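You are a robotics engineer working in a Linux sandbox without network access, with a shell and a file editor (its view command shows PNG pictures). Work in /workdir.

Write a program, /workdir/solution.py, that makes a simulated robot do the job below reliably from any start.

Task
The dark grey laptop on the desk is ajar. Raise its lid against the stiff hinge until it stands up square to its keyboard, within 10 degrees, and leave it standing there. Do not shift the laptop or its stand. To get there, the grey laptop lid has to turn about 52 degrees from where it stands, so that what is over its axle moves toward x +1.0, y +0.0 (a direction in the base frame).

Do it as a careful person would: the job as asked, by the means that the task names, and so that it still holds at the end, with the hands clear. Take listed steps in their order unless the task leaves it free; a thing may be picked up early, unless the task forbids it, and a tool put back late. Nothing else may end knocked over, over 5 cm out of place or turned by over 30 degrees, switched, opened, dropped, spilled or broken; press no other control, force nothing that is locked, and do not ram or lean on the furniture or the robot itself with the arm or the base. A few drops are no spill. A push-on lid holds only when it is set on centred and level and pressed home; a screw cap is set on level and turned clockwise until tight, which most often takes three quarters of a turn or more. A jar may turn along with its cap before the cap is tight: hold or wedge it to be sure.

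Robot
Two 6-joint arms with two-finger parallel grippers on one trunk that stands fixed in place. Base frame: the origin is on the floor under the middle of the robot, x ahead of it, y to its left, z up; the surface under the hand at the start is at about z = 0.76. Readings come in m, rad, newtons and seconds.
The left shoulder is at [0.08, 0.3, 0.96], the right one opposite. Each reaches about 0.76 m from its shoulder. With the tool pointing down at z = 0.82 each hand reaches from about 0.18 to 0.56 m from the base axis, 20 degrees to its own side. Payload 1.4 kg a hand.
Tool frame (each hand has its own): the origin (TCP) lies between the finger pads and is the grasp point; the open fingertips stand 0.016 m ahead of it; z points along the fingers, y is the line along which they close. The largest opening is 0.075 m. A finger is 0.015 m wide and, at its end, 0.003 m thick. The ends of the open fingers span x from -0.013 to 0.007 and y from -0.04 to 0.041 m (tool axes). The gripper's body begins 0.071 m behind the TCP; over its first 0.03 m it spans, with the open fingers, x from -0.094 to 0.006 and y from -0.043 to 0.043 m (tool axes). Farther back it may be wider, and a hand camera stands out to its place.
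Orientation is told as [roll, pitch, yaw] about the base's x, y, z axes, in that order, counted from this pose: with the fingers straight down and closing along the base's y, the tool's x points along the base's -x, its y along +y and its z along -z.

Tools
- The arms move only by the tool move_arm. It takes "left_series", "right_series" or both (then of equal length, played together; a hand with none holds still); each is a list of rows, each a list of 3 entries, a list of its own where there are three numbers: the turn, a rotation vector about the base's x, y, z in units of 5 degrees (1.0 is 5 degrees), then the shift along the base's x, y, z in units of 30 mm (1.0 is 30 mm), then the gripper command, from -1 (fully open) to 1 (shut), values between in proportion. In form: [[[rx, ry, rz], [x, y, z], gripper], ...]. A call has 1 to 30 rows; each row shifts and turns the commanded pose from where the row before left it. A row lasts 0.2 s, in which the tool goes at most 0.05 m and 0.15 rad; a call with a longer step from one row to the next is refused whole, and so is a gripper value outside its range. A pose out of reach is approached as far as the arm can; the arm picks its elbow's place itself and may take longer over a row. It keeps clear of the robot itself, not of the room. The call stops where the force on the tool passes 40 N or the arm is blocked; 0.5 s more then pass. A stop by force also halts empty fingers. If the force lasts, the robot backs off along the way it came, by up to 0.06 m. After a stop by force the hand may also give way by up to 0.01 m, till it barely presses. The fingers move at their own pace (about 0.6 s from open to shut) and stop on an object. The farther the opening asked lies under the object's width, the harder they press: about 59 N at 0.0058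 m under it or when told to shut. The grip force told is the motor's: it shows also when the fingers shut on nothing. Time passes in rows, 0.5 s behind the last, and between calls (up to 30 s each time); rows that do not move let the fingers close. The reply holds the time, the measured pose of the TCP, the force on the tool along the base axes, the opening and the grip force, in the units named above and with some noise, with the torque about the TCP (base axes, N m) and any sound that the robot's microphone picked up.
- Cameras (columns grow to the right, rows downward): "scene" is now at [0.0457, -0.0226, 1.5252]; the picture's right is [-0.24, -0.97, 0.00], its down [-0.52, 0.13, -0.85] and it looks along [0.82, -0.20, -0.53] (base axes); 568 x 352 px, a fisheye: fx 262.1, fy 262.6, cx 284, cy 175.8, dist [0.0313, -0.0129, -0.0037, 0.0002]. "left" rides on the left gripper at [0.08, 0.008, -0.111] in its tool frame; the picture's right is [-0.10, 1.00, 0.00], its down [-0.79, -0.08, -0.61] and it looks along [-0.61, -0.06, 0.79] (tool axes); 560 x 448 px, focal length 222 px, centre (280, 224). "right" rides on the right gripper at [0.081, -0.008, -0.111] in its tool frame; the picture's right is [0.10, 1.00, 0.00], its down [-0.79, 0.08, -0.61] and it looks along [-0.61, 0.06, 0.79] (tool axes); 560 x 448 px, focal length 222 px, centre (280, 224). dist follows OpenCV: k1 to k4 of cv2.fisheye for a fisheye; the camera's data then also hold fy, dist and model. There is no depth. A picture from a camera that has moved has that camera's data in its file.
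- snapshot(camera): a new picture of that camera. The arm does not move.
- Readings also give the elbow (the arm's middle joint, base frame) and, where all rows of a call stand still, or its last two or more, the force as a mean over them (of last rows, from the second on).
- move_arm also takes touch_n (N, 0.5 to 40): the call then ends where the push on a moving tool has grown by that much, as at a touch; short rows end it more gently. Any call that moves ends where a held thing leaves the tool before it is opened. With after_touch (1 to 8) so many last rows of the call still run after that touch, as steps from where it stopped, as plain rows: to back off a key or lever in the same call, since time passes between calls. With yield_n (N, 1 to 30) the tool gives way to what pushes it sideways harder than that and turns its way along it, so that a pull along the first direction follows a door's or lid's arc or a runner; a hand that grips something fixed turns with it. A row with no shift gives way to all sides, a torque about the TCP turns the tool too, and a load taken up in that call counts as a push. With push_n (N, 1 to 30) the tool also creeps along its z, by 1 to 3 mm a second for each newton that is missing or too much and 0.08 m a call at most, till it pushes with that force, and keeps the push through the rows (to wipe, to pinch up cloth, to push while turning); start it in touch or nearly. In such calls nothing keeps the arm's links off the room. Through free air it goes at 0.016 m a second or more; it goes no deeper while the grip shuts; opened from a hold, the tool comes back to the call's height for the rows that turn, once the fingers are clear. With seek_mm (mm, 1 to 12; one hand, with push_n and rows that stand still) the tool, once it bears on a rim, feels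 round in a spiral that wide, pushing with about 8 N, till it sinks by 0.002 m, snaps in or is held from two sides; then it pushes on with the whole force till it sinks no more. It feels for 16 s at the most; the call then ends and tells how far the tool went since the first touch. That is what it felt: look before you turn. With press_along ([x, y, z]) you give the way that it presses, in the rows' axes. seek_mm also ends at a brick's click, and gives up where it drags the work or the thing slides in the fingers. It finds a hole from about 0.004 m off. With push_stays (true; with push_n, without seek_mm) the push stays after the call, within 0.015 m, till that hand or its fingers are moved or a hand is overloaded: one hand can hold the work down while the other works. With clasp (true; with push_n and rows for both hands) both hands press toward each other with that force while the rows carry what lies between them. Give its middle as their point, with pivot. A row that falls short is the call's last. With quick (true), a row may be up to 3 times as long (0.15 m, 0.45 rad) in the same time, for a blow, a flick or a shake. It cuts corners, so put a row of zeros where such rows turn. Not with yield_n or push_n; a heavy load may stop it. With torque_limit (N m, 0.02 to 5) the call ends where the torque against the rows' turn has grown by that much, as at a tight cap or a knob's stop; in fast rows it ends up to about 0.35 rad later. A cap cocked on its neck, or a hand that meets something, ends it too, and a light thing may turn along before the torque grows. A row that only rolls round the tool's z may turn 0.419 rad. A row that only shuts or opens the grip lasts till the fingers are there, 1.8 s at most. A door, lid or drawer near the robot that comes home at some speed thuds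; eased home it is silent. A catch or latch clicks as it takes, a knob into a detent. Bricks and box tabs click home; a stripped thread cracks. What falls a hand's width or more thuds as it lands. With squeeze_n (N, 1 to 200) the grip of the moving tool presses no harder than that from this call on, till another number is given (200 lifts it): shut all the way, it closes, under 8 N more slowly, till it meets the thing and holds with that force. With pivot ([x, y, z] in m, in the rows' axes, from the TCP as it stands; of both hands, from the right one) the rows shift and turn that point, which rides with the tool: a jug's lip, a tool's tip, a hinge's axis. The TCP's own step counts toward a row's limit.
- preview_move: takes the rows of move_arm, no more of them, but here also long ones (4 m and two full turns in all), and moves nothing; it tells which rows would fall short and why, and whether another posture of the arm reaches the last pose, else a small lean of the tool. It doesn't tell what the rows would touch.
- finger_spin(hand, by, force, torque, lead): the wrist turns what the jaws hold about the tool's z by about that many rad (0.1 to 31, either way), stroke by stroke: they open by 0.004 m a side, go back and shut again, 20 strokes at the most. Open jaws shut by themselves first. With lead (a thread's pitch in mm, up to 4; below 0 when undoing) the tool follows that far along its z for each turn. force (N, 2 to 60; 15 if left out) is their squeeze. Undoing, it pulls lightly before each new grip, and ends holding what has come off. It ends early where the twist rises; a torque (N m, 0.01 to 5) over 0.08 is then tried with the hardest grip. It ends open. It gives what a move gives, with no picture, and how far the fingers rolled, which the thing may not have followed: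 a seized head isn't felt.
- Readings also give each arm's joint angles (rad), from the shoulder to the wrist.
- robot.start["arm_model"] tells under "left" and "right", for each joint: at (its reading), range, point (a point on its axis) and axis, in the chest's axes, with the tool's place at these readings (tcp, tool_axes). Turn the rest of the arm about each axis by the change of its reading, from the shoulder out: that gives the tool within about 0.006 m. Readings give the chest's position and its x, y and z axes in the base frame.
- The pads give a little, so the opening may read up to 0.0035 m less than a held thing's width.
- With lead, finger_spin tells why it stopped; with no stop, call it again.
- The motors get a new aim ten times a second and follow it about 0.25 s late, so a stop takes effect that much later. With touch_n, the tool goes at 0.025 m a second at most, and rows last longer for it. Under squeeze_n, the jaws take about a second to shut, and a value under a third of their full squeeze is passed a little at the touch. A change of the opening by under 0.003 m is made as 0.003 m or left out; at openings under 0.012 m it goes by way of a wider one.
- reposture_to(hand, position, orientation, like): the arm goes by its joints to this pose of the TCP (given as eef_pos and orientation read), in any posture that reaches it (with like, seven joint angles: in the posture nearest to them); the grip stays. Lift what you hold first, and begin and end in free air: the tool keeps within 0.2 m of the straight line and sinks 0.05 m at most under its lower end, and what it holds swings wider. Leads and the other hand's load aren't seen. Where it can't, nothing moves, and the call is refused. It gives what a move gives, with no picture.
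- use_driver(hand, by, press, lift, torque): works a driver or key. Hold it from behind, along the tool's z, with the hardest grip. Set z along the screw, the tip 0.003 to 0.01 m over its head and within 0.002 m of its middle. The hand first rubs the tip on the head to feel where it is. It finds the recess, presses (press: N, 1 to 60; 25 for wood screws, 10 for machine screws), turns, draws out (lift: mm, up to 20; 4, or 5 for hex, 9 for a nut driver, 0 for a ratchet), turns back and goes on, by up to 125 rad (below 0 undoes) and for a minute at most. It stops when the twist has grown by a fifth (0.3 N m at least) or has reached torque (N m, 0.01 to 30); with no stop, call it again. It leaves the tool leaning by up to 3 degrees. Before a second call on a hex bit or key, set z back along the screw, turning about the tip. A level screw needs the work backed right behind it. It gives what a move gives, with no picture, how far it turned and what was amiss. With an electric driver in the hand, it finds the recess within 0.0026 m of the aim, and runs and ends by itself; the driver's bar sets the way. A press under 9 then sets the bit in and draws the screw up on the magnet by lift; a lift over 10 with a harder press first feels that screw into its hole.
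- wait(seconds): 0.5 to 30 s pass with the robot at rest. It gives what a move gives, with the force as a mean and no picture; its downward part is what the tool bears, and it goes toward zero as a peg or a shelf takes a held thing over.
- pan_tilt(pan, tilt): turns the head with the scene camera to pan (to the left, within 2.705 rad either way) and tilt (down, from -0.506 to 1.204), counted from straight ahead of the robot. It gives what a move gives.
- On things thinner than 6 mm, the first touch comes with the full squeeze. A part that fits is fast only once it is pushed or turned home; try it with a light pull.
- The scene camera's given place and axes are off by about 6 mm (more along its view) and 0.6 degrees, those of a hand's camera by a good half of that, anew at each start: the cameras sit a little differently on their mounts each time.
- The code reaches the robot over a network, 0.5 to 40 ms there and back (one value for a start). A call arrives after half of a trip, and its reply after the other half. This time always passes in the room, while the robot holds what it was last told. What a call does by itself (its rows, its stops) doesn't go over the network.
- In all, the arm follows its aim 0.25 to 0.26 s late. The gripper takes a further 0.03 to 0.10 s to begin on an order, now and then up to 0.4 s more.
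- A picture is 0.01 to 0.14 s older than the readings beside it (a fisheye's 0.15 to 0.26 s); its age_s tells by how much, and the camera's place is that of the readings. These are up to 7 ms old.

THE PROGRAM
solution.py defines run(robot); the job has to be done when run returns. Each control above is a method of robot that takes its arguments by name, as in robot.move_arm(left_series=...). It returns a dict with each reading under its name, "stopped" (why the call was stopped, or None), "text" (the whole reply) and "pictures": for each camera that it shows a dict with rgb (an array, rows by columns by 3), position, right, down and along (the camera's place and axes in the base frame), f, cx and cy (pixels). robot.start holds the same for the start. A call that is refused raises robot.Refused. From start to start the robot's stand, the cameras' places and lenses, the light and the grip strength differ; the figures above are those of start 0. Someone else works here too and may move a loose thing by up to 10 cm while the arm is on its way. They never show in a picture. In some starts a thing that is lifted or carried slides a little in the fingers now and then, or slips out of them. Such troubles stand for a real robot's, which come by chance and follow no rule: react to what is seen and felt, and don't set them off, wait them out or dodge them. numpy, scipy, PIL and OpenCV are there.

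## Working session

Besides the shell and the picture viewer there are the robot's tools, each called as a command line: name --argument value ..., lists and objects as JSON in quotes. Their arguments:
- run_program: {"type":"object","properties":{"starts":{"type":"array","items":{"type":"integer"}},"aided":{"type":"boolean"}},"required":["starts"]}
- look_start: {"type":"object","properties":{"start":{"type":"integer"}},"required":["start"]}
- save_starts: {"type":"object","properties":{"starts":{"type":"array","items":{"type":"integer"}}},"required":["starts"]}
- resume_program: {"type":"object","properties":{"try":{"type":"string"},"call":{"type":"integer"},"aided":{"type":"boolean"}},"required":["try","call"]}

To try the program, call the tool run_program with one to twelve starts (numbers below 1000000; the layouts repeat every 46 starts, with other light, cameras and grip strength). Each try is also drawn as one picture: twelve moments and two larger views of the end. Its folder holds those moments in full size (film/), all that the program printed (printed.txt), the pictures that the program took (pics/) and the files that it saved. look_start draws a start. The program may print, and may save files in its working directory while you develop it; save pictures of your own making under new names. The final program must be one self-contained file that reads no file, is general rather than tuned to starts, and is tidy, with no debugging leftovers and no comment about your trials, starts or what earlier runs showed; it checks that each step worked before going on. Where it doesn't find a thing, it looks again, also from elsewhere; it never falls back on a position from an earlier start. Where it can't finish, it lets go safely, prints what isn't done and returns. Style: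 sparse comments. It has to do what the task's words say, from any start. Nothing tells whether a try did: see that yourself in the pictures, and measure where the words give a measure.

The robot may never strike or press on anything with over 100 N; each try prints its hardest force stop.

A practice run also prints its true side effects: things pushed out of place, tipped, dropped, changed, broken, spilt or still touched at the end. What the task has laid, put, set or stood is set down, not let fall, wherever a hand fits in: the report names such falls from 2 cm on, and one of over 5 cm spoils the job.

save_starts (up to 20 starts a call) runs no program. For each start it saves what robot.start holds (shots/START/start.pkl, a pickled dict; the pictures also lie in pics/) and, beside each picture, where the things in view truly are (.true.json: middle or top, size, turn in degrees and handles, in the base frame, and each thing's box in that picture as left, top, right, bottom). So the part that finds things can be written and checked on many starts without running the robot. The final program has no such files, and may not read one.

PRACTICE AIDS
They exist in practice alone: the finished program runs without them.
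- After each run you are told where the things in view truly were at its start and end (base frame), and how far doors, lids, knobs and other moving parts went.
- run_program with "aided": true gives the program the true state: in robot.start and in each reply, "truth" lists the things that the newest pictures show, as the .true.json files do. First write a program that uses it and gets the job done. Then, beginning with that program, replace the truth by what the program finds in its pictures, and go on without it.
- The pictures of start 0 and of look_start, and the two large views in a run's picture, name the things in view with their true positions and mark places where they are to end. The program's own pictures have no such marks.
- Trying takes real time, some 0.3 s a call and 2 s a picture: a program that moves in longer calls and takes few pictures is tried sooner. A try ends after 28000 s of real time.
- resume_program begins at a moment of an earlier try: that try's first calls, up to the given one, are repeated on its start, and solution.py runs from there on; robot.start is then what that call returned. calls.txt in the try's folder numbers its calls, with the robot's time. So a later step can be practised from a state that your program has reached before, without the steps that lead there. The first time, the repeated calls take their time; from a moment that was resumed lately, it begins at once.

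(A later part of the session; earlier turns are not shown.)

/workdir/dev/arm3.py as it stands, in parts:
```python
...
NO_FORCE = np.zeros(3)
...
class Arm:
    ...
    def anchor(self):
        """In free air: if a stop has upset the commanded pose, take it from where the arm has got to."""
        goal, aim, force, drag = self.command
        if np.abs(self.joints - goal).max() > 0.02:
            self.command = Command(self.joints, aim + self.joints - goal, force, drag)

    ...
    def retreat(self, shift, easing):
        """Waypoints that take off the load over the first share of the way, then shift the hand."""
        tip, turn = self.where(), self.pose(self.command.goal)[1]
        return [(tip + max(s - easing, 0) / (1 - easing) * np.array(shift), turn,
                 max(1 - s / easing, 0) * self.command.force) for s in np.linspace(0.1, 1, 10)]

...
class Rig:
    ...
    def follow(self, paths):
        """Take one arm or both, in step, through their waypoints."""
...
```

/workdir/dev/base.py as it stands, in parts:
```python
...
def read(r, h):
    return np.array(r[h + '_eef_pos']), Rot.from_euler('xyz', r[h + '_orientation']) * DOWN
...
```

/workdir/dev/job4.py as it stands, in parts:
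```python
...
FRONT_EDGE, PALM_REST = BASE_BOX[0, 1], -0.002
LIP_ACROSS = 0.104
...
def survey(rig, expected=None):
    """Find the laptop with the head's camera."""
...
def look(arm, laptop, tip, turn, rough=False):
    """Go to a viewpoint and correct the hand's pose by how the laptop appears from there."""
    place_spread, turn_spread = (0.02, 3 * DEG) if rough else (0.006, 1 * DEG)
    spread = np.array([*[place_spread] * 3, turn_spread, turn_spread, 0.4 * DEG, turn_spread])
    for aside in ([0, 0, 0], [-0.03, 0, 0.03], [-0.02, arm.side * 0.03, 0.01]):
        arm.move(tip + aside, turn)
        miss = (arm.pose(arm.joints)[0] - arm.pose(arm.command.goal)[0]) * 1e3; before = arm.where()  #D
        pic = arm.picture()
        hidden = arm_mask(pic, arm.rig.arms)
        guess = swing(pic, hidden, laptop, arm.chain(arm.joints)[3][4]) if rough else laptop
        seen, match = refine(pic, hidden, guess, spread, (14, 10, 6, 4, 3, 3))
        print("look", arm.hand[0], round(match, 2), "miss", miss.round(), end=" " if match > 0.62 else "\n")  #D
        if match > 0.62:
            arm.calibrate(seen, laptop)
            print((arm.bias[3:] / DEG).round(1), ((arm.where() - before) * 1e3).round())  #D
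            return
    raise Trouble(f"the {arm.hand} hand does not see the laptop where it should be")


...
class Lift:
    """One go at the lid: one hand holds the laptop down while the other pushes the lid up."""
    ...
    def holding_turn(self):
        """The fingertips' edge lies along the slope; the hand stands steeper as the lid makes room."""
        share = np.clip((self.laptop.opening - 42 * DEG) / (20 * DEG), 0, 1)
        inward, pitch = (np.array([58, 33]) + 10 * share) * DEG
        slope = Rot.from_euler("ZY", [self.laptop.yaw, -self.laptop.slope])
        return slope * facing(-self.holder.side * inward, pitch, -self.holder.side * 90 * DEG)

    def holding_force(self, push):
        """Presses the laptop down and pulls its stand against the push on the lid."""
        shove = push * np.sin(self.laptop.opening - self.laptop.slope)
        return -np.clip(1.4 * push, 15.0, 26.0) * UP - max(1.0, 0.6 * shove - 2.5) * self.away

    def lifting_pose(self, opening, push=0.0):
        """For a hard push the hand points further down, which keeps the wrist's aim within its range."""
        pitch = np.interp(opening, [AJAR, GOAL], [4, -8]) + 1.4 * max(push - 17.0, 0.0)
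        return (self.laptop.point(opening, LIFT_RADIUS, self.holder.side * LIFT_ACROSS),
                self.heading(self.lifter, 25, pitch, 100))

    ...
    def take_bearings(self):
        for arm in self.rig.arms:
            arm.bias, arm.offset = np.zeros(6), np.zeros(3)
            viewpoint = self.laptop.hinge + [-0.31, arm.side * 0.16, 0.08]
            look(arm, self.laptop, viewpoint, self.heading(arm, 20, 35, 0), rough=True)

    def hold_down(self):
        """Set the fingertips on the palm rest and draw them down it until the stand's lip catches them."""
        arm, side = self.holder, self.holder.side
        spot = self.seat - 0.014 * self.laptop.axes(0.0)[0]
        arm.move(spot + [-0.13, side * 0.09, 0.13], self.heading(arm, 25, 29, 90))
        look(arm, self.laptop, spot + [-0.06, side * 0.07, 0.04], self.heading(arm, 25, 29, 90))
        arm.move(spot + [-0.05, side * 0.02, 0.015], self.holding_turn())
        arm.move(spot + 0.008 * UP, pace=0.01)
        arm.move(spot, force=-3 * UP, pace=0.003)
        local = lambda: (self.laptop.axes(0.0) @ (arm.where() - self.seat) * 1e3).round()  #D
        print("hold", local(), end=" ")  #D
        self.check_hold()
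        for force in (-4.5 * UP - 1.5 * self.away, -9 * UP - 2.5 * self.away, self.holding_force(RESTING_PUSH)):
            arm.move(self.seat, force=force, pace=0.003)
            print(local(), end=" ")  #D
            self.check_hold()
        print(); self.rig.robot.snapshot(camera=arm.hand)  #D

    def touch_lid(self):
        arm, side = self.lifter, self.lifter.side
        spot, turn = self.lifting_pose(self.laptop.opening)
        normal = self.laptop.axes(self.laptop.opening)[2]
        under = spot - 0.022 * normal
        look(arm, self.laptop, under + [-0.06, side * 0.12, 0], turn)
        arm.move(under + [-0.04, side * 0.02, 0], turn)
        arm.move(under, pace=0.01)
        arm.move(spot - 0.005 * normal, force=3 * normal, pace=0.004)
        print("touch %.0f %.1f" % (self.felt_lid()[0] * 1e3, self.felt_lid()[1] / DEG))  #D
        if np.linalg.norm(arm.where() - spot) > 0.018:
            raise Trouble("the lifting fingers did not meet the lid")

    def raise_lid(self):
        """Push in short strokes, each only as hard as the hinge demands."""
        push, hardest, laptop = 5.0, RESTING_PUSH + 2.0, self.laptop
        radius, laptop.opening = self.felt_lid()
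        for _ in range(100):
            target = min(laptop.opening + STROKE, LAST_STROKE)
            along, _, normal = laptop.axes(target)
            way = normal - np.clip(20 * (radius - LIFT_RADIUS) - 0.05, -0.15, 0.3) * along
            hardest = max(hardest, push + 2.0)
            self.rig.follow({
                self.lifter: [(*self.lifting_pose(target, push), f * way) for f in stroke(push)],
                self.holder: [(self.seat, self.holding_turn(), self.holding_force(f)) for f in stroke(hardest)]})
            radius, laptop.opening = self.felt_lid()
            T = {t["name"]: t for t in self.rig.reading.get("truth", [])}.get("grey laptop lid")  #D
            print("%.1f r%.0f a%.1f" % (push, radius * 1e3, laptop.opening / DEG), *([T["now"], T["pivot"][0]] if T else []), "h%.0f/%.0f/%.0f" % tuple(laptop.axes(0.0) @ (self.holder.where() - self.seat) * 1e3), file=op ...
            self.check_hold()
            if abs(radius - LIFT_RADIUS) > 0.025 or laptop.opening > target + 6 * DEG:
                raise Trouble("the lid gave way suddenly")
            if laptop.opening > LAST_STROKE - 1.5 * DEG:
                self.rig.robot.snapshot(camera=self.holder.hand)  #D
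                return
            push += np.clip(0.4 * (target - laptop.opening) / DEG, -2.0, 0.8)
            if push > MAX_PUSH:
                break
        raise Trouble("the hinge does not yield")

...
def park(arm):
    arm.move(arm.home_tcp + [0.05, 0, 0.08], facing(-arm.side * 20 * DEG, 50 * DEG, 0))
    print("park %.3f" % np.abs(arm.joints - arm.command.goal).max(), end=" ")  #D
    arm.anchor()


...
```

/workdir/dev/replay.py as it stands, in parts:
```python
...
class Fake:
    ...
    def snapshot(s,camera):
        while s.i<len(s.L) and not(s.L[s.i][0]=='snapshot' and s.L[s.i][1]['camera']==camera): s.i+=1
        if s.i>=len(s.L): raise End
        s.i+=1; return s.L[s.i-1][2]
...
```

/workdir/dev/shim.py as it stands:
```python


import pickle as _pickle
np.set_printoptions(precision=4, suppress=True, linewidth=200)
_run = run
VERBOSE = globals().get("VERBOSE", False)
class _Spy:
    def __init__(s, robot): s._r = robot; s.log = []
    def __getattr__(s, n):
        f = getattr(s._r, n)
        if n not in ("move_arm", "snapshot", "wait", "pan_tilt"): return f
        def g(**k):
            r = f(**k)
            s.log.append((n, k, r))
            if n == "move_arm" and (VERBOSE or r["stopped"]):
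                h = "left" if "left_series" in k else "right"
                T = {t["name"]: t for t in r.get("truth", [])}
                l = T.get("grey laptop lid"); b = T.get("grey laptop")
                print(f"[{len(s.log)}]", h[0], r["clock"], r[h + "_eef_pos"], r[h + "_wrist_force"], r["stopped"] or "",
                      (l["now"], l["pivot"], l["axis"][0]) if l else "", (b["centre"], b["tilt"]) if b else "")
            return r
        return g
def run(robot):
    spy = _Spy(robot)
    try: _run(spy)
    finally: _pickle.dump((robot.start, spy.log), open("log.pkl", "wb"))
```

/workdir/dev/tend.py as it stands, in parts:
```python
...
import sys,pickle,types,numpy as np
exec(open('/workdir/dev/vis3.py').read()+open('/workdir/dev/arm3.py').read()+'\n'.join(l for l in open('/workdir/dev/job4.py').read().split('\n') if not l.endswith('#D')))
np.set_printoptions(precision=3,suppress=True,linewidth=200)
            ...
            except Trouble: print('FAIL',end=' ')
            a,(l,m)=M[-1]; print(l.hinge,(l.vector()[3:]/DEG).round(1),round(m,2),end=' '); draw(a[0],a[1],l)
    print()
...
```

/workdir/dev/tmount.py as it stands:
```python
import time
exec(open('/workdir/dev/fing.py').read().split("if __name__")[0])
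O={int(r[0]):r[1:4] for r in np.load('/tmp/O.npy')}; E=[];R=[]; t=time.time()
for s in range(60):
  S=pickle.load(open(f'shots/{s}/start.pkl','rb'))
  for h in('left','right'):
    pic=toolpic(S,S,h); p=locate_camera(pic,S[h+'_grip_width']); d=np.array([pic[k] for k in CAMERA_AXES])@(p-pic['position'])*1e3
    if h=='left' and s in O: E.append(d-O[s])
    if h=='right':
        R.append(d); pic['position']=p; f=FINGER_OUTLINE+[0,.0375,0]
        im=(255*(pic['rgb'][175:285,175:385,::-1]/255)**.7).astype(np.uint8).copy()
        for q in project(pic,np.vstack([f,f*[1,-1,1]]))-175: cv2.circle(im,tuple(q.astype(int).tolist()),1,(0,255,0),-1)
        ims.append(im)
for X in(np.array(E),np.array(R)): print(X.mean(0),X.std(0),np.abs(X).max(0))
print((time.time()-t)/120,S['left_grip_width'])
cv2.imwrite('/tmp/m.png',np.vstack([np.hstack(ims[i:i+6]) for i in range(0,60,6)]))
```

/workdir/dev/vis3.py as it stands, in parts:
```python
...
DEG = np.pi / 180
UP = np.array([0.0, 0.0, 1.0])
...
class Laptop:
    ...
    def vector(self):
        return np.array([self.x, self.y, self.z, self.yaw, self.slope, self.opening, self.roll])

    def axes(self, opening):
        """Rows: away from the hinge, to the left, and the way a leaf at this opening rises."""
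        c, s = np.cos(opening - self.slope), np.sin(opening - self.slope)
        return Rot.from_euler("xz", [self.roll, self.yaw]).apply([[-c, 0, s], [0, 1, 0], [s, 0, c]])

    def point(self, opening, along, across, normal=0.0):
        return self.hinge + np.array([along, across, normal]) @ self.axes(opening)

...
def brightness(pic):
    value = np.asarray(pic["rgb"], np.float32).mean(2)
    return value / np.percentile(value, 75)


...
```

View /tmp/m.png

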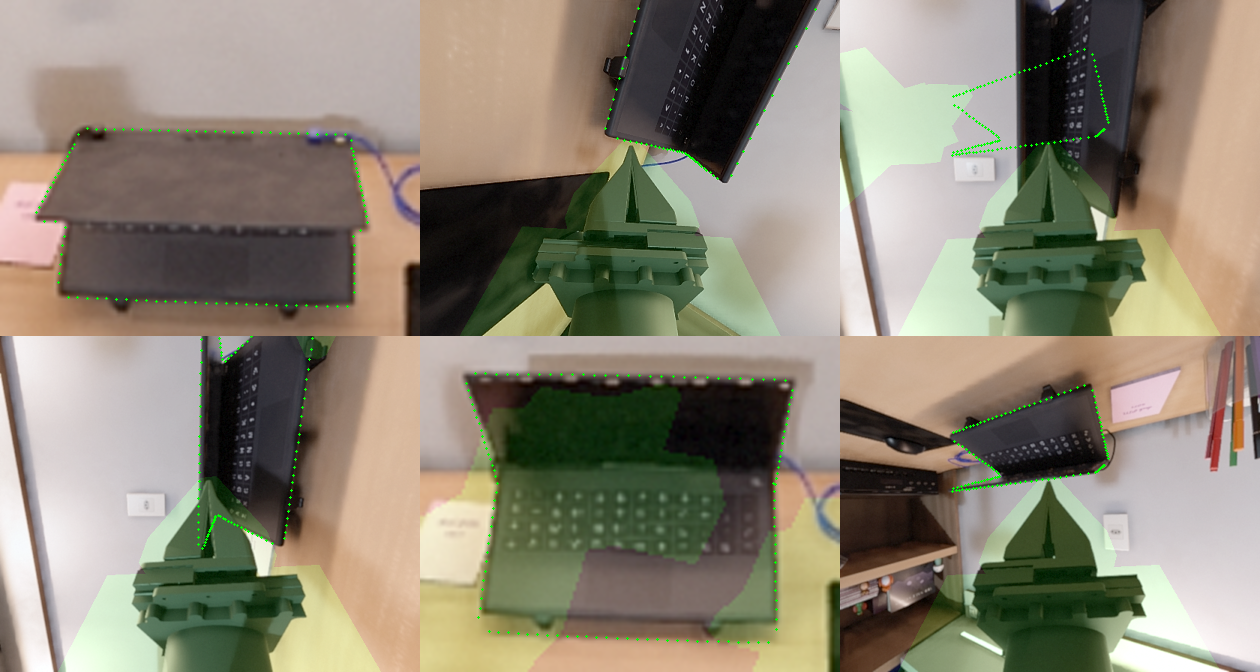

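```bash
cd /workdir && python3 - <<'E'
p='/workdir/dev/job4.py'; s=open(p).read()
s=s.replace("under + [-0.06, side * 0.12, 0], turn)","under + [-0.06, side * 0.2, 0], turn)")
s=s.replace("print(); self.rig.robot.snapshot(camera=arm.hand)  #D","print()  #D").replace("                self.rig.robot.snapshot(camera=self.holder.hand)  #D\n","")
s=s.replace('''    print("park %.3f" % np.abs(arm.joints - arm.command.goal).max(), end=" ")  #D\n''','')
s=s.replace('"miss", miss.round(), ','*(["miss", miss.round()] if np.abs(miss).max() > 4 else []), ')
open(p,'w').write(s)
p='/workdir/dev/arm3.py'; s=open(p).read(); open(p,'w').write(s.replace(".max() > 0.02:",".max() > 0.025:"))
p='/workdir/dev/tend.py'; s=open(p).read()
s=s.replace("print(l.hinge,(l.vector()[3:]/DEG).round(1),round(m,2),end=' ')","T={t['name']:t for t in r['truth']}['grey laptop lid']; print('%.1f/%.2f'%(l.opening/DEG-T['now'],m),end=' ')").replace("    print()\n","    print(end='| ')\n").replace("d[5:]","d[6:8]+d[14:]")
open(p,'w').write(s)
E
python3 dev/tend.py runs/033* runs/026*; echo; sed -i 's/np.asarray(pic\["rgb"\], np.float32).mean(2)/np.asarray(pic["rgb"], np.float32).max(2)/' dev/vis3.py; python3 dev/tend.py runs/033* runs/026*; python3 dev/tscene.py; python3 dev/tmount.py
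cat > dev/exp.py <<'E'


def pose_now(rig):
    l = {t["name"]: t for t in rig.reading["truth"]}["grey laptop lid"]
    return np.r_[l["pivot"], -np.arctan(l["axis"][0] / l["axis"][1])]

def run(robot):
    global print
    say, print = print, lambda *a, **k: 0
    rig = Rig(robot); laptop = survey(rig)
    for arm in rig.arms: park(arm)
    lift = Lift(rig, laptop, LIP_ACROSS)
    lift.take_bearings(); lift.hold_down(); lift.touch_lid(); last = pose_now(rig); lift.raise_lid()
    rig.follow({lift.lifter: lift.lifter.retreat([-0.03, 0, -0.012], 0.4)})
    arm = lift.holder; events = 0
    def check(tag):
        nonlocal last, events
        d = pose_now(rig) - last; last = last + d
        laptop.x += d[0]; laptop.y += d[1]; laptop.yaw += d[3]
        lift.seat = laptop.point(0.0, FRONT_EDGE - 0.004, arm.side * LIP_ACROSS, PALM_REST)
        if abs(d[3]) > 1.2 * DEG or np.abs(d[:2]).max() > 0.003:
            events += 1; say(tag, (d[:3] * 1e3).round(), round(d[3] / DEG, 1), end="; ")
    try:
        for i in range(CYCLES):
            release(lift, arm); check(f"{i} release")
            if events >= 4: break
            reseat(lift, arm); check(f"{i} seat")
    except Trouble as t: say(t)
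    say("cycles", i + 1, "events", events)

def reseat(lift, arm):
    spot = lift.seat - 0.014 * lift.laptop.axes(0.0)[0]; T = lift.holding_turn(); a = lift.away
    W = [(spot + 0.008 * UP, NO_FORCE), (spot + 0.003 * UP, -UP), (spot, -3 * UP), ((spot + lift.seat) / 2, -4 * UP - a), (lift.seat, -4.5 * UP - 1.5 * a),
         (lift.seat, -9 * UP - 3.5 * a), (lift.seat, -13 * UP - 4.5 * a), (lift.seat, lift.holding_force(15)), (lift.seat, lift.holding_force(12))]
    arm.rig.follow({arm: [(p, T, f) for p, f in W]})

def release(lift, arm):
    arm.rig.follow({arm: arm.retreat([-0.01, 0, 0.02], 0.7)})
CYCLES = 60
E
cat dev/vis3.py dev/arm3.py dev/job4.py dev/exp.py > solution.py
```

```text
3316: -0.3/0.92 -1.0/0.85 | 3317: -0.2/0.89 -1.1/0.86 | 3318: -0.2/0.91 -0.9/0.91 | 3319: 0.1/0.89 -0.8/0.95 | 3320: -0.5/0.92 -1.1/0.90 | 3321: -0.2/0.93 -1.0/0.84 | 3322: -0.3/0.89 -1.0/0.84 | 3323: -0.3/0.91 -1.2/0.86 | 3324: -0.3/0.91 -1.3/0.94 | 3325: -0.0/0.88 -0.6/0.88 | 3326: -0.2/0.91 -1.2/0.93 | 3327: -0.2/0.90 5.7/0.85 | 2610: 0.3/0.89 -0.5/0.98 | 262: -0.2/0.88 -1.0/0.84 | 266: -0.1/0.88 -1.1/0.85 | 
3316: -0.4/0.91 -0.9/0.88 | 3317: -0.2/0.90 -1.0/0.87 | 3318: -0.1/0.92 -0.8/0.91 | 3319: 0.1/0.89 -0.8/0.95 | 3320: -0.5/0.92 -1.0/0.91 | 3321: -0.2/0.92 -1.0/0.87 | 3322: -0.4/0.90 -1.0/0.88 | 3323: -0.2/0.91 -1.1/0.87 | 3324: -0.3/0.92 -1.2/0.94 | 3325: -0.1/0.91 -0.6/0.91 | 3326: -0.2/0.91 -1.2/0.93 | 3327: -0.2/0.91 -1.1/0.87 | 2610: 0.3/0.88 -0.6/0.98 | 262: -0.2/0.89 -1.0/0.85 | 266: -0.1/0.90 -1.1/0.86 | 
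[795.45 -73.09 845.52  -2.62  22.05  37.34  -0.34   0.87   0.73]
[816.01 -10.15 864.24  -1.91  22.55  37.81   0.14   0.91   0.78]
[833.69  54.49 882.95  -0.55  22.97  38.23   0.41   0.94   0.87]
[0.87 0.88 0.89 0.89 0.89 0.89 0.89 0.89 0.89 0.89]
[ 0.078 -0.071  1.523] [0.333 0.301 0.686] [0.835 0.723 3.049]
[-1.183  0.45  -2.667] [1.875 2.493 3.99 ] [ 6.002  6.    11.   ]
0.6635676562786103 0.0749
```

run_program --starts '[19,15,24]' --aided true

```text
start 19: the program ran to its end; ended at 442 s after 176 calls; force stops 0; side effects: grey laptop stand is still touched; grey laptop is still touched; picture: runs/034_start19/film.png
truly, at the start (base frame, m): grey laptop lid middle [0.718, -0.056, 0.898], turned to 38.0 degrees (shut 0.0, open 100.0); mouse pad middle [0.578, -0.378, 0.762], turned -98.0 degrees; fineliner pen middle [0.666, 0.314, 0.844], turned 179.0 degrees; fineliner pen middle [0.671, 0.298, 0.841], turned -145.0 degrees; fineliner pen middle [0.671, 0.332, 0.847], turned 143.0 degrees; fineliner pen middle [0.685, 0.286, 0.85], turned -109.0 degrees; fineliner pen middle [0.703, 0.287, 0.841], turned -73.0 degrees; pen cup middle [0.695, 0.314, 0.807], turned -90.0 degrees; fineliner pen middle [0.704, 0.341, 0.841], turned 71.0 degrees; fineliner pen middle [0.719, 0.296, 0.85], turned -37.0 degrees; fineliner pen middle [0.719, 0.331, 0.844], turned 35.0 degrees; fineliner pen middle [0.725, 0.314, 0.847], turned -1.0 degrees; headset middle [0.731, 0.53, 0.781], turned -80.0 degrees; notepad middle [0.782, 0.19, 0.763], turned -96.0 degrees; grey laptop middle [0.738, -0.057, 0.827], turned -92.0 degrees; laptop stand middle [0.728, -0.056, 0.809], turned -92.0 degrees
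truly, at the end (base frame, m): grey laptop lid middle [0.772, -0.059, 0.958], turned to 86.8 degrees (shut 0.0, open 100.0); laptop stand middle [0.73, -0.058, 0.809], turned -90.0 degrees; grey laptop middle [0.74, -0.059, 0.827], turned -90.0 degrees; notepad middle [0.782, 0.19, 0.763], turned -96.0 degrees; fineliner pen middle [0.685, 0.286, 0.85], turned -109.0 degrees; fineliner pen middle [0.666, 0.314, 0.844], turned 179.0 degrees; pen cup middle [0.695, 0.314, 0.807], turned -90.0 degrees; fineliner pen middle [0.725, 0.314, 0.847], turned -1.0 degrees; fineliner pen middle [0.671, 0.332, 0.847], turned 143.0 degrees; fineliner pen middle [0.719, 0.331, 0.844], turned 35.0 degrees; round speaker middle [0.805, 0.385, 0.78], turned -90.0 degrees; mouse pad middle [0.578, -0.378, 0.762], turned -98.0 degrees
truly, parts that move: grey laptop lid turns from 0 (shut) to 100 (open) degrees: 38 at the start, 37.6 to 89.6 on the way, 86.8 at the end
0 release [4. 1. 0.] 0.6; cycles 60 events 1

start 15: the program ran to its end; ended at 446 s after 178 calls; force stops 0; side effects: grey laptop stand is still touched; grey laptop is still touched; picture: runs/034_start15/film.png
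truly, at the start (base frame, m): grey laptop lid middle [0.718, 0.044, 0.898], turned to 38.0 degrees (shut 0.0, open 100.0); mouse pad middle [0.578, -0.278, 0.762], turned -98.0 degrees; computer mouse middle [0.615, -0.317, 0.781], turned -100.0 degrees; fineliner pen middle [0.671, 0.432, 0.847], turned 143.0 degrees; fineliner pen middle [0.686, 0.443, 0.85], turned 107.0 degrees; pen cup middle [0.695, 0.414, 0.807], turned -90.0 degrees; notepad middle [0.782, 0.29, 0.763], turned -96.0 degrees; grey laptop middle [0.738, 0.043, 0.827], turned -92.0 degrees; grey laptop power key middle [0.792, -0.111, 0.86], slid to -0.0 (shut 0.0, open 0.002); laptop stand middle [0.728, 0.044, 0.809], turned -92.0 degrees
truly, at the end (base frame, m): grey laptop lid middle [0.773, 0.045, 0.958], turned to 86.4 degrees (shut 0.0, open 100.0); laptop stand middle [0.731, 0.046, 0.809], turned -92.0 degrees; grey laptop middle [0.742, 0.046, 0.827], turned -92.0 degrees; mouse pad middle [0.578, -0.278, 0.762], turned -98.0 degrees; computer mouse middle [0.615, -0.317, 0.781], turned -100.0 degrees; network cable middle [0.839, -0.309, 0.771]; notepad middle [0.782, 0.29, 0.763], turned -96.0 degrees; fineliner pen middle [0.685, 0.386, 0.85], turned -109.0 degrees; fineliner pen middle [0.703, 0.387, 0.841], turned -73.0 degrees; fineliner pen middle [0.719, 0.396, 0.85], turned -37.0 degrees; white chair middle [0.453, -0.112, 0.4], turned -98.0 degrees; fineliner pen middle [0.671, 0.398, 0.841], turned -145.0 degrees; fineliner pen middle [0.725, 0.414, 0.847], turned -1.0 degrees; fineliner pen middle [0.666, 0.414, 0.844], turned 179.0 degrees
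truly, parts that move: grey laptop lid turns from 0 (shut) to 100 (open) degrees: 38 at the start, 37.6 to 89.4 on the way, 86.4 at the end; grey laptop power key slides from 0 (shut) to 2 (open) mm: -0 at the start, -0 to -0 on the way, -0 at the end
cycles 60 events 0

start 24: the program ran to its end; ended at 429 s after 173 calls; force stops 0; side effects: grey laptop stand is still touched; grey laptop is still touched; picture: runs/034_start24/film.png
truly, at the start (base frame, m): grey laptop lid middle [0.718, 0.044, 0.898], turned to 38.0 degrees (shut 0.0, open 100.0); mouse pad middle [0.578, -0.278, 0.762], turned -98.0 degrees; computer mouse middle [0.615, -0.317, 0.781], turned -100.0 degrees; fineliner pen middle [0.666, 0.414, 0.844], turned 179.0 degrees; fineliner pen middle [0.685, 0.386, 0.85], turned -109.0 degrees; fineliner pen middle [0.671, 0.432, 0.847], turned 143.0 degrees; fineliner pen middle [0.686, 0.443, 0.85], turned 107.0 degrees; pen cup middle [0.695, 0.414, 0.807], turned -90.0 degrees; fineliner pen middle [0.719, 0.396, 0.85], turned -37.0 degrees; fineliner pen middle [0.704, 0.441, 0.841], turned 71.0 degrees; fineliner pen middle [0.725, 0.414, 0.847], turned -1.0 degrees; fineliner pen middle [0.719, 0.431, 0.844], turned 35.0 degrees; notepad middle [0.782, 0.29, 0.763], turned -96.0 degrees; grey laptop middle [0.738, 0.043, 0.827], turned -92.0 degrees; laptop stand middle [0.728, 0.044, 0.809], turned -92.0 degrees; grey laptop power key middle [0.792, -0.111, 0.86], slid to -0.0 (shut 0.0, open 0.002)
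truly, at the end (base frame, m): grey laptop lid middle [0.762, 0.041, 0.957], turned to 86.1 degrees (shut 0.0, open 100.0); laptop stand middle [0.721, 0.044, 0.809], turned -94.0 degrees; grey laptop middle [0.731, 0.043, 0.827], turned -94.0 degrees; mouse pad middle [0.578, -0.278, 0.762], turned -98.0 degrees; computer mouse middle [0.615, -0.317, 0.781], turned -100.0 degrees; network cable middle [0.838, -0.309, 0.772]; notepad middle [0.782, 0.29, 0.763], turned -96.0 degrees; fineliner pen middle [0.685, 0.386, 0.85], turned -109.0 degrees; fineliner pen middle [0.703, 0.387, 0.841], turned -73.0 degrees; fineliner pen middle [0.719, 0.396, 0.85], turned -37.0 degrees; white chair middle [0.453, -0.112, 0.4], turned -98.0 degrees; fineliner pen middle [0.671, 0.398, 0.841], turned -145.0 degrees; fineliner pen middle [0.725, 0.414, 0.847], turned -1.0 degrees; fineliner pen middle [0.666, 0.414, 0.844], turned 179.0 degrees
truly, parts that move: grey laptop lid turns from 0 (shut) to 100 (open) degrees: 38 at the start, 37.6 to 89.1 on the way, 86.1 at the end; grey laptop power key slides from 0 (shut) to 2 (open) mm: -0 at the start, -0 to -0 on the way, -0 at the end
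cycles 60 events 0
```

```bash
cd /workdir && python3 - <<'E'
p='/workdir/dev/exp.py'; s=open(p).read()
s=s.replace("    rig.follow({lift.lifter: lift.lifter.retreat([-0.03, 0, -0.012], 0.4)})\n","")
s=s.replace("    try:\n        for i in","    try:\n        check('lift')\n        for i in")
s=s.replace('''check(f"{i} seat")''','''check(f"{i} seat"); shove(lift); check(f"{i} shove")''')
s=s[:s.index("def release(")]+'''def shove(lift):
    o = 86 * DEG; spot, turn = lift.lifting_pose(o); n = lift.laptop.axes(o)[2]
    W = [(spot - 0.02 * n, 0), (spot - 0.012 * n, 0), (spot - 0.005 * n, 2), (spot, 4), (spot, 7), (spot, 9.5), (spot, 9.5)]
    lift.rig.follow({lift.lifter: [(p, turn, f * n) for p, f in W], lift.holder: [(lift.seat, lift.holding_turn(), lift.holding_force(f)) for f in (12, 12, 13, 15, 17, 17, 12)]})

def release(lift, arm):
    lift.rig.follow({lift.lifter: lift.lifter.retreat([-0.03, 0, -0.012], 0.4), arm: arm.retreat([-0.01, 0, 0.02], 0.7)})
CYCLES = 50
'''
open(p,'w').write(s)
E
cat dev/vis3.py dev/arm3.py dev/job4.py dev/exp.py dev/shim.py > solution.py
```

```text
(no output)
```

run_program --starts '[19,15]' --aided true

```text
start 19: the program ran to its end; ended at 517 s after 205 calls; force stops 0; side effects: grey laptop stand is still touched; grey laptop is still touched; picture: runs/035_start19/film.png
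truly, at the start (base frame, m): grey laptop lid middle [0.718, -0.056, 0.898], turned to 38.0 degrees (shut 0.0, open 100.0); mouse pad middle [0.578, -0.378, 0.762], turned -98.0 degrees; fineliner pen middle [0.666, 0.314, 0.844], turned 179.0 degrees; fineliner pen middle [0.671, 0.298, 0.841], turned -145.0 degrees; fineliner pen middle [0.671, 0.332, 0.847], turned 143.0 degrees; fineliner pen middle [0.685, 0.286, 0.85], turned -109.0 degrees; fineliner pen middle [0.703, 0.287, 0.841], turned -73.0 degrees; pen cup middle [0.695, 0.314, 0.807], turned -90.0 degrees; fineliner pen middle [0.704, 0.341, 0.841], turned 71.0 degrees; fineliner pen middle [0.719, 0.296, 0.85], turned -37.0 degrees; fineliner pen middle [0.719, 0.331, 0.844], turned 35.0 degrees; fineliner pen middle [0.725, 0.314, 0.847], turned -1.0 degrees; headset middle [0.731, 0.53, 0.781], turned -80.0 degrees; notepad middle [0.782, 0.19, 0.763], turned -96.0 degrees; grey laptop middle [0.738, -0.057, 0.827], turned -92.0 degrees; laptop stand middle [0.728, -0.056, 0.809], turned -92.0 degrees
truly, at the end (base frame, m): grey laptop lid middle [0.784, -0.055, 0.963], turned to 95.5 degrees (shut 0.0, open 100.0); laptop stand middle [0.728, -0.055, 0.809], turned -90.0 degrees; grey laptop middle [0.738, -0.055, 0.827], turned -90.0 degrees; notepad middle [0.782, 0.19, 0.763], turned -96.0 degrees; fineliner pen middle [0.685, 0.286, 0.85], turned -109.0 degrees; pen cup middle [0.695, 0.314, 0.807], turned -90.0 degrees; fineliner pen middle [0.725, 0.314, 0.847], turned -1.0 degrees; grey laptop power key middle [0.797, -0.208, 0.859], slid to -0.0 (shut 0.0, open 0.002); fineliner pen middle [0.671, 0.332, 0.847], turned 143.0 degrees; fineliner pen middle [0.719, 0.331, 0.844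], turned 35.0 degrees; round speaker middle [0.805, 0.385, 0.78], turned -90.0 degrees; mouse pad middle [0.578, -0.378, 0.762], turned -98.0 degrees
truly, parts that move: grey laptop lid turns from 0 (shut) to 100 (open) degrees: 38 at the start, 37.6 to 95.5 on the way, 95.5 at the end; grey laptop power key slides from 0 (shut) to 2 (open) mm: -0 at the start, -0 to -0 on the way, -0 at the end
cycles 50 events 0

start 15: the program ran to its end; ended at 509 s after 204 calls; force stops 0; side effects: grey laptop stand is still touched; grey laptop is still touched; picture: runs/035_start15/film.png
truly, at the start (base frame, m): grey laptop lid middle [0.718, 0.044, 0.898], turned to 38.0 degrees (shut 0.0, open 100.0); mouse pad middle [0.578, -0.278, 0.762], turned -98.0 degrees; computer mouse middle [0.615, -0.317, 0.781], turned -100.0 degrees; fineliner pen middle [0.671, 0.432, 0.847], turned 143.0 degrees; fineliner pen middle [0.686, 0.443, 0.85], turned 107.0 degrees; pen cup middle [0.695, 0.414, 0.807], turned -90.0 degrees; notepad middle [0.782, 0.29, 0.763], turned -96.0 degrees; grey laptop middle [0.738, 0.043, 0.827], turned -92.0 degrees; grey laptop power key middle [0.792, -0.111, 0.86], slid to -0.0 (shut 0.0, open 0.002); laptop stand middle [0.728, 0.044, 0.809], turned -92.0 degrees
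truly, at the end (base frame, m): grey laptop lid middle [0.796, 0.039, 0.964], turned to 98.1 degrees (shut 0.0, open 100.0); laptop stand middle [0.736, 0.044, 0.809], turned -95.0 degrees; grey laptop middle [0.746, 0.043, 0.827], turned -95.0 degrees; mouse pad middle [0.578, -0.278, 0.762], turned -98.0 degrees; computer mouse middle [0.615, -0.317, 0.781], turned -100.0 degrees; network cable middle [0.839, -0.31, 0.771]; notepad middle [0.782, 0.29, 0.763], turned -96.0 degrees; fineliner pen middle [0.685, 0.386, 0.85], turned -109.0 degrees; fineliner pen middle [0.703, 0.387, 0.841], turned -73.0 degrees; fineliner pen middle [0.719, 0.396, 0.85], turned -37.0 degrees; white chair middle [0.453, -0.112, 0.4], turned -98.0 degrees; fineliner pen middle [0.671, 0.398, 0.841], turned -145.0 degrees; fineliner pen middle [0.725, 0.414, 0.847], turned -1.0 degrees; fineliner pen middle [0.666, 0.414, 0.844], turned 179.0 degrees
truly, parts that move: grey laptop lid turns from 0 (shut) to 100 (open) degrees: 38 at the start, 37.6 to 98.3 on the way, 98.1 at the end; grey laptop power key slides from 0 (shut) to 2 (open) mm: -0 at the start, -0 to -0 on the way, -0 at the end
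cycles 50 events 0
```

```bash
cd /workdir && cat dev/b.sh && wc dev/*.py && cat dev/vis3.py
```

```text
cat dev/vis3.py dev/arm3.py dev/job4.py dev/shim.py > solution.py
     9     36    573 dev/ana.py
   119    635   5642 dev/arm.py
   153    830   7638 dev/arm2.py
   197   1026   9403 dev/arm3.py
    56    394   3002 dev/base.py
    23    168   1249 dev/cal.py
   209   1035   9411 dev/ctl.py
   209   1035   9411 dev/ctl_old.py
    16     63   1087 dev/drift.py
    44    312   2250 dev/exp.py
    35    242   1767 dev/exp1.py
    37    251   1780 dev/exp2.py
    69    312   3414 dev/exp3.py
    54    248   3004 dev/exp4.py
    41    202   2111 dev/exp5.py
    32    142   1501 dev/exp6.py
    17     36    703 dev/exp7.py
    27    124   1235 dev/exp8.py
    54    349   2555 dev/exp9.py
    31    100   2281 dev/fing.py
     8     41    490 dev/force.py
    17     35    680 dev/ident.py
   131    758   6128 dev/job.py
   142    889   7114 dev/job3.py
   131    789   6387 dev/job3_hook.py
   139    821   6760 dev/job3_pinch.py
   206   1248  10360 dev/job4.py
    31     90   1582 dev/kin.py
    19     67   1170 dev/lag.py
    26     98   1615 dev/lag2.py
     9     23    583 dev/lim.py
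     8     26    416 dev/mont.py
    11     42    542 dev/moves.py
    39    116   2310 dev/post.py
    18     54   1331 dev/post2.py
    19     50   1257 dev/post3.py
    39    124   2397 dev/post4.py
    22     94   1652 dev/post5.py
    42    144   2552 dev/post6.py
    12     38    919 dev/post7.py
    41    154   2095 dev/replay.py
     7     32    455 dev/seat.py
    26    126   1077 dev/shim.py
    15    109   1040 dev/sum.py
    25     94   1719 dev/tcal.py
    26     98   1680 dev/tend.py
    38    135   2715 dev/thand.py
    14     51   1226 dev/tips.py
    11     37    764 dev/tips2.py
    16     55    958 dev/tmount.py
    20     71   1273 dev/tmount2.py
    27     78   1655 dev/tscene.py
    26     64   1551 dev/tvis.py
   159    869   6950 dev/vis.py
   161    847   6819 dev/vis2.py
   194   1111   8808 dev/vis3.py
   158    862   6886 dev/vis_old.py
  3465  17880 173933 total
from collections import namedtuple
from dataclasses import dataclass, replace
from itertools import product

import cv2
import numpy as np
from scipy.ndimage import map_coordinates
from scipy.optimize import least_squares
from scipy.spatial.transform import Rotation as Rot

DEG = np.pi / 180
UP = np.array([0.0, 0.0, 1.0])

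# The laptop's shape, as (along, across, normal) extents measured from the middle of its hinge.
BASE_BOX = np.array([[-0.0285, 0.1965], [-0.1775, 0.1775], [-0.018, -0.004]])
LID_BOX = np.array([[0.0, 0.1965], [-0.1775, 0.1775], [0.0, 0.006]])
DESK_Z = 0.76
HINGE_HEIGHT = 0.11
STAND_SLOPE = 23 * DEG
GOAL = 90 * DEG
AJAR = GOAL - 52 * DEG

# A shut finger's outline as the hand's camera sees it, in tool axes.
FINGER_OUTLINE = 0.001 * np.array([[-26, 0, -14], [-14, 0, 4], [7, 0, 14], [8, 2.5, 14.5], [9, 6, -14], [10, 12, -30]])
CAMERA_AXES = ("right", "down", "along")


@dataclass
class Laptop:
    """Middle of the hinge, heading, slope of the keyboard and opening of the lid."""
    x: float
    y: float
    z: float
    yaw: float
    slope: float
    opening: float
    roll: float = 0.0

    @property
    def hinge(self):
        return np.array([self.x, self.y, self.z])

    def vector(self):
        return np.array([self.x, self.y, self.z, self.yaw, self.slope, self.opening, self.roll])

    def axes(self, opening):
        """Rows: away from the hinge, to the left, and the way a leaf at this opening rises."""
        c, s = np.cos(opening - self.slope), np.sin(opening - self.slope)
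        return Rot.from_euler("xz", [self.roll, self.yaw]).apply([[-c, 0, s], [0, 1, 0], [s, 0, c]])

    def point(self, opening, along, across, normal=0.0):
        return self.hinge + np.array([along, across, normal]) @ self.axes(opening)

    def boxes(self):
        return [(self.axes(0.0), BASE_BOX), (self.axes(self.opening), LID_BOX)]


def project(pic, points):
    axes = np.array([pic[key] for key in CAMERA_AXES])
    x, y, z = np.moveaxis((points - np.asarray(pic["position"])) @ axes.T, -1, 0)
    r = np.maximum(np.hypot(x, y), 1e-9)
    t = np.arctan2(r, z)
    if pic.get("model") == "fisheye":
        scale = t * np.polyval([*pic["dist"][::-1], 1.0], t * t) / r
    else:
        scale = 1 / np.maximum(z, 1e-3)
    return np.stack([pic["cx"] + pic["f"] * scale * x,
                     pic["cy"] + pic.get("fy", pic["f"]) * scale * y], -1)


def sample(image, pixels, outside=np.nan):
    return map_coordinates(image, [pixels[..., 1] - 0.5, pixels[..., 0] - 0.5], order=1, cval=outside)


def brightness(pic):
    value = np.asarray(pic["rgb"], np.float32).max(2)
    return value / np.percentile(value, 75)


def outline(laptop, pic, spacing):
    """Silhouette samples: box index, place in the box's axes, and outward normal in the picture."""
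    boxes = laptop.boxes()
    hulls = [cv2.convexHull(project(pic, laptop.hinge + np.array(list(product(*box))) @ axes)
                            .astype(np.float32)) for axes, box in boxes]
    found = []
    for b, (axes, box) in enumerate(boxes):
        eye = axes @ (pic["position"] - laptop.hinge)
        faces_eye = np.stack([eye < box[:, 0], eye > box[:, 1]], 1)
        middle = project(pic, laptop.hinge + box.mean(1) @ axes)
        for run, i, j in product((0, 1), repeat=3):
            if faces_eye[1 - run, i] == faces_eye[2, j]:
                continue
            steps = np.arange(box[run, 0] + 0.008, box[run, 1] - 0.006, spacing)
            local = np.zeros((len(steps), 3))
            local[:, run], local[:, 1 - run], local[:, 2] = steps, box[1 - run, i], box[2, j]
            world = laptop.hinge + local @ axes
            pixels = project(pic, world)
            normals = (project(pic, world + 1e-3 * axes[run]) - pixels)[:, ::-1] * [1, -1]
            normals /= np.linalg.norm(normals, axis=1, keepdims=True)
            normals *= np.sign(((pixels - middle) * normals).sum(1, keepdims=True))
            found += [(b, p, n) for p, px, n in zip(local, pixels, normals)
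                      if cv2.pointPolygonTest(hulls[1 - b], tuple(px + 2 * n), True) < -1.5]
    return tuple(np.array(column) for column in zip(*found))


def place(laptop, index, local):
    axes = np.array([axes for axes, _ in laptop.boxes()])
    return laptop.hinge + np.einsum("ni,nij->nj", local, axes[index])


def contrast(light, pixels, normals):
    """How well outlines (last but one axis) enclose a dark patch on a light ground."""
    inner = (pixels + pixels.mean(-2, keepdims=True)) / 2
    return (sample(light, pixels + 4 * normals, 0.5) - sample(light, pixels - 4 * normals, 0.5)
            - sample(light, inner, 0.5)).mean(-1)


def search(pic, hidden, guesses, shifts):
    """The guess and shift that match the picture best."""
    light = np.clip((cv2.GaussianBlur(brightness(pic), (0, 0), 1.0) - 0.4) / 0.25, 0, 1)
    light[hidden > 0] = 0.5
    best = (-np.inf, None)
    for guess in guesses:
        index, local, normals = outline(guess, pic, 0.025)
        score = contrast(light, project(pic, place(guess, index, local) + shifts[:, None]), normals)
        if score.max() > best[0]:
            best = (score.max(), Laptop(*guess.hinge + shifts[score.argmax()], *guess.vector()[3:]))
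    return best[1]


def swing(pic, hidden, laptop, pivot):
    """The turn of the laptop about a pivot that matches the picture best."""
    index, local, normals = outline(laptop, pic, 0.01)
    turns = Rot.from_rotvec(corners(*[np.arange(-12, 12.1, 1.2) * DEG] * 3))
    points = pivot + np.einsum("kij,nj->kni", turns.as_matrix(), place(laptop, index, local) - pivot)
    pixels = project(pic, points)
    light = np.clip(cv2.GaussianBlur(brightness(pic), (0, 0), 1.5) / 0.5, 0.4, 1)
    light[hidden > 0] = np.nan
    step = sample(light, pixels + 4 * normals) - sample(light, pixels - 4 * normals)
    turn = turns[int(np.nansum(step, 1).argmax())]
    yaw, roll, pitch = (turn * Rot.from_euler("ZXY", [laptop.yaw, laptop.roll, -laptop.slope])).as_euler("ZXY")
    return Laptop(*pivot + turn.apply(laptop.hinge - pivot), yaw, -pitch, laptop.opening, roll)


def find_edges(value, hidden, pixels, normals, reach):
    """Distance along each normal to the strongest dark-to-light step, and whether there is one."""
    offsets = np.arange(-reach, reach + 0.01, 0.25)
    line = pixels[:, None] + offsets[:, None] * normals[:, None]
    inside, outside = sample(value, line - normals[:, None]), sample(value, line + normals[:, None])
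    rise = np.nan_to_num(outside - inside)
    peak = (rise * np.clip((0.7 - np.nan_to_num(inside)) / 0.35, 0, 1)).argmax(1)
    strength = rise[np.arange(len(peak)), peak]
    weight = np.maximum(rise - 0.6 * strength[:, None], 0) * (np.abs(offsets - offsets[peak, None]) < 1.6)
    distance = (weight * offsets).sum(1) / np.maximum(weight.sum(1), 1e-9)
    visible = sample(hidden, pixels, 1.0) < 0.5
    return distance, visible & (strength > 0.08) & (np.abs(offsets[peak]) < reach), visible


def refine(pic, hidden, guess, spread, reaches):
    """Fit the silhouette to the picture's edges. Returns the laptop and the share of matched outline."""
    value = brightness(pic)
    laptop = guess
    for reach in reaches:
        index, local, normals = outline(laptop, pic, 0.005)
        pixels = project(pic, place(laptop, index, local))
        distance, good, visible = find_edges(value, hidden, pixels, normals, reach)
        if good.sum() < 40:
            return guess, 0.0

        def misfit(v):
            moved = project(pic, place(Laptop(*v), index, local)) - pixels
            return ((moved * normals).sum(1) - distance)[good]

        def residuals(v):
            e = misfit(v)
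            return np.r_[np.sign(e) * np.sqrt(np.log1p((e / 0.6) ** 2)), 3 * (v - guess.vector()) / spread]

        laptop = Laptop(*least_squares(residuals, laptop.vector(), x_scale=spread).x)
    return laptop, (np.abs(misfit(laptop.vector())) < 1.2).sum() / visible.sum()


def locate_camera(pic, opening):
    """Where a hand's camera truly sits, from the open fingers in its picture; all in tool axes."""
    finger = FINGER_OUTLINE + [0, opening / 2, 0]
    ends = np.array([finger, finger * [1, -1, 1]])
    points = np.linspace(ends[:, :-1], ends[:, 1:], 10)[1:-1]
    normals = np.diff(project(pic, ends), axis=1)[..., ::-1] * [1, -1]
    normals /= np.linalg.norm(normals, axis=-1, keepdims=True)
    shifts = corners(*[np.arange(-n, n + 1) * 0.001 for n in (11, 11, 18)]) @ [pic[key] for key in CAMERA_AXES]
    pixels = project(pic, points - shifts[:, None, None, None])
    value = np.log(cv2.GaussianBlur(brightness(pic), (0, 0), 0.7) + 0.1)
    step = sample(value, pixels + normals, 0.0) - sample(value, pixels - normals, 0.0)
    score = np.sqrt(np.abs(step)).mean((1, 3)).prod(1)
    return pic["position"] + shifts[score.argmax()]
```

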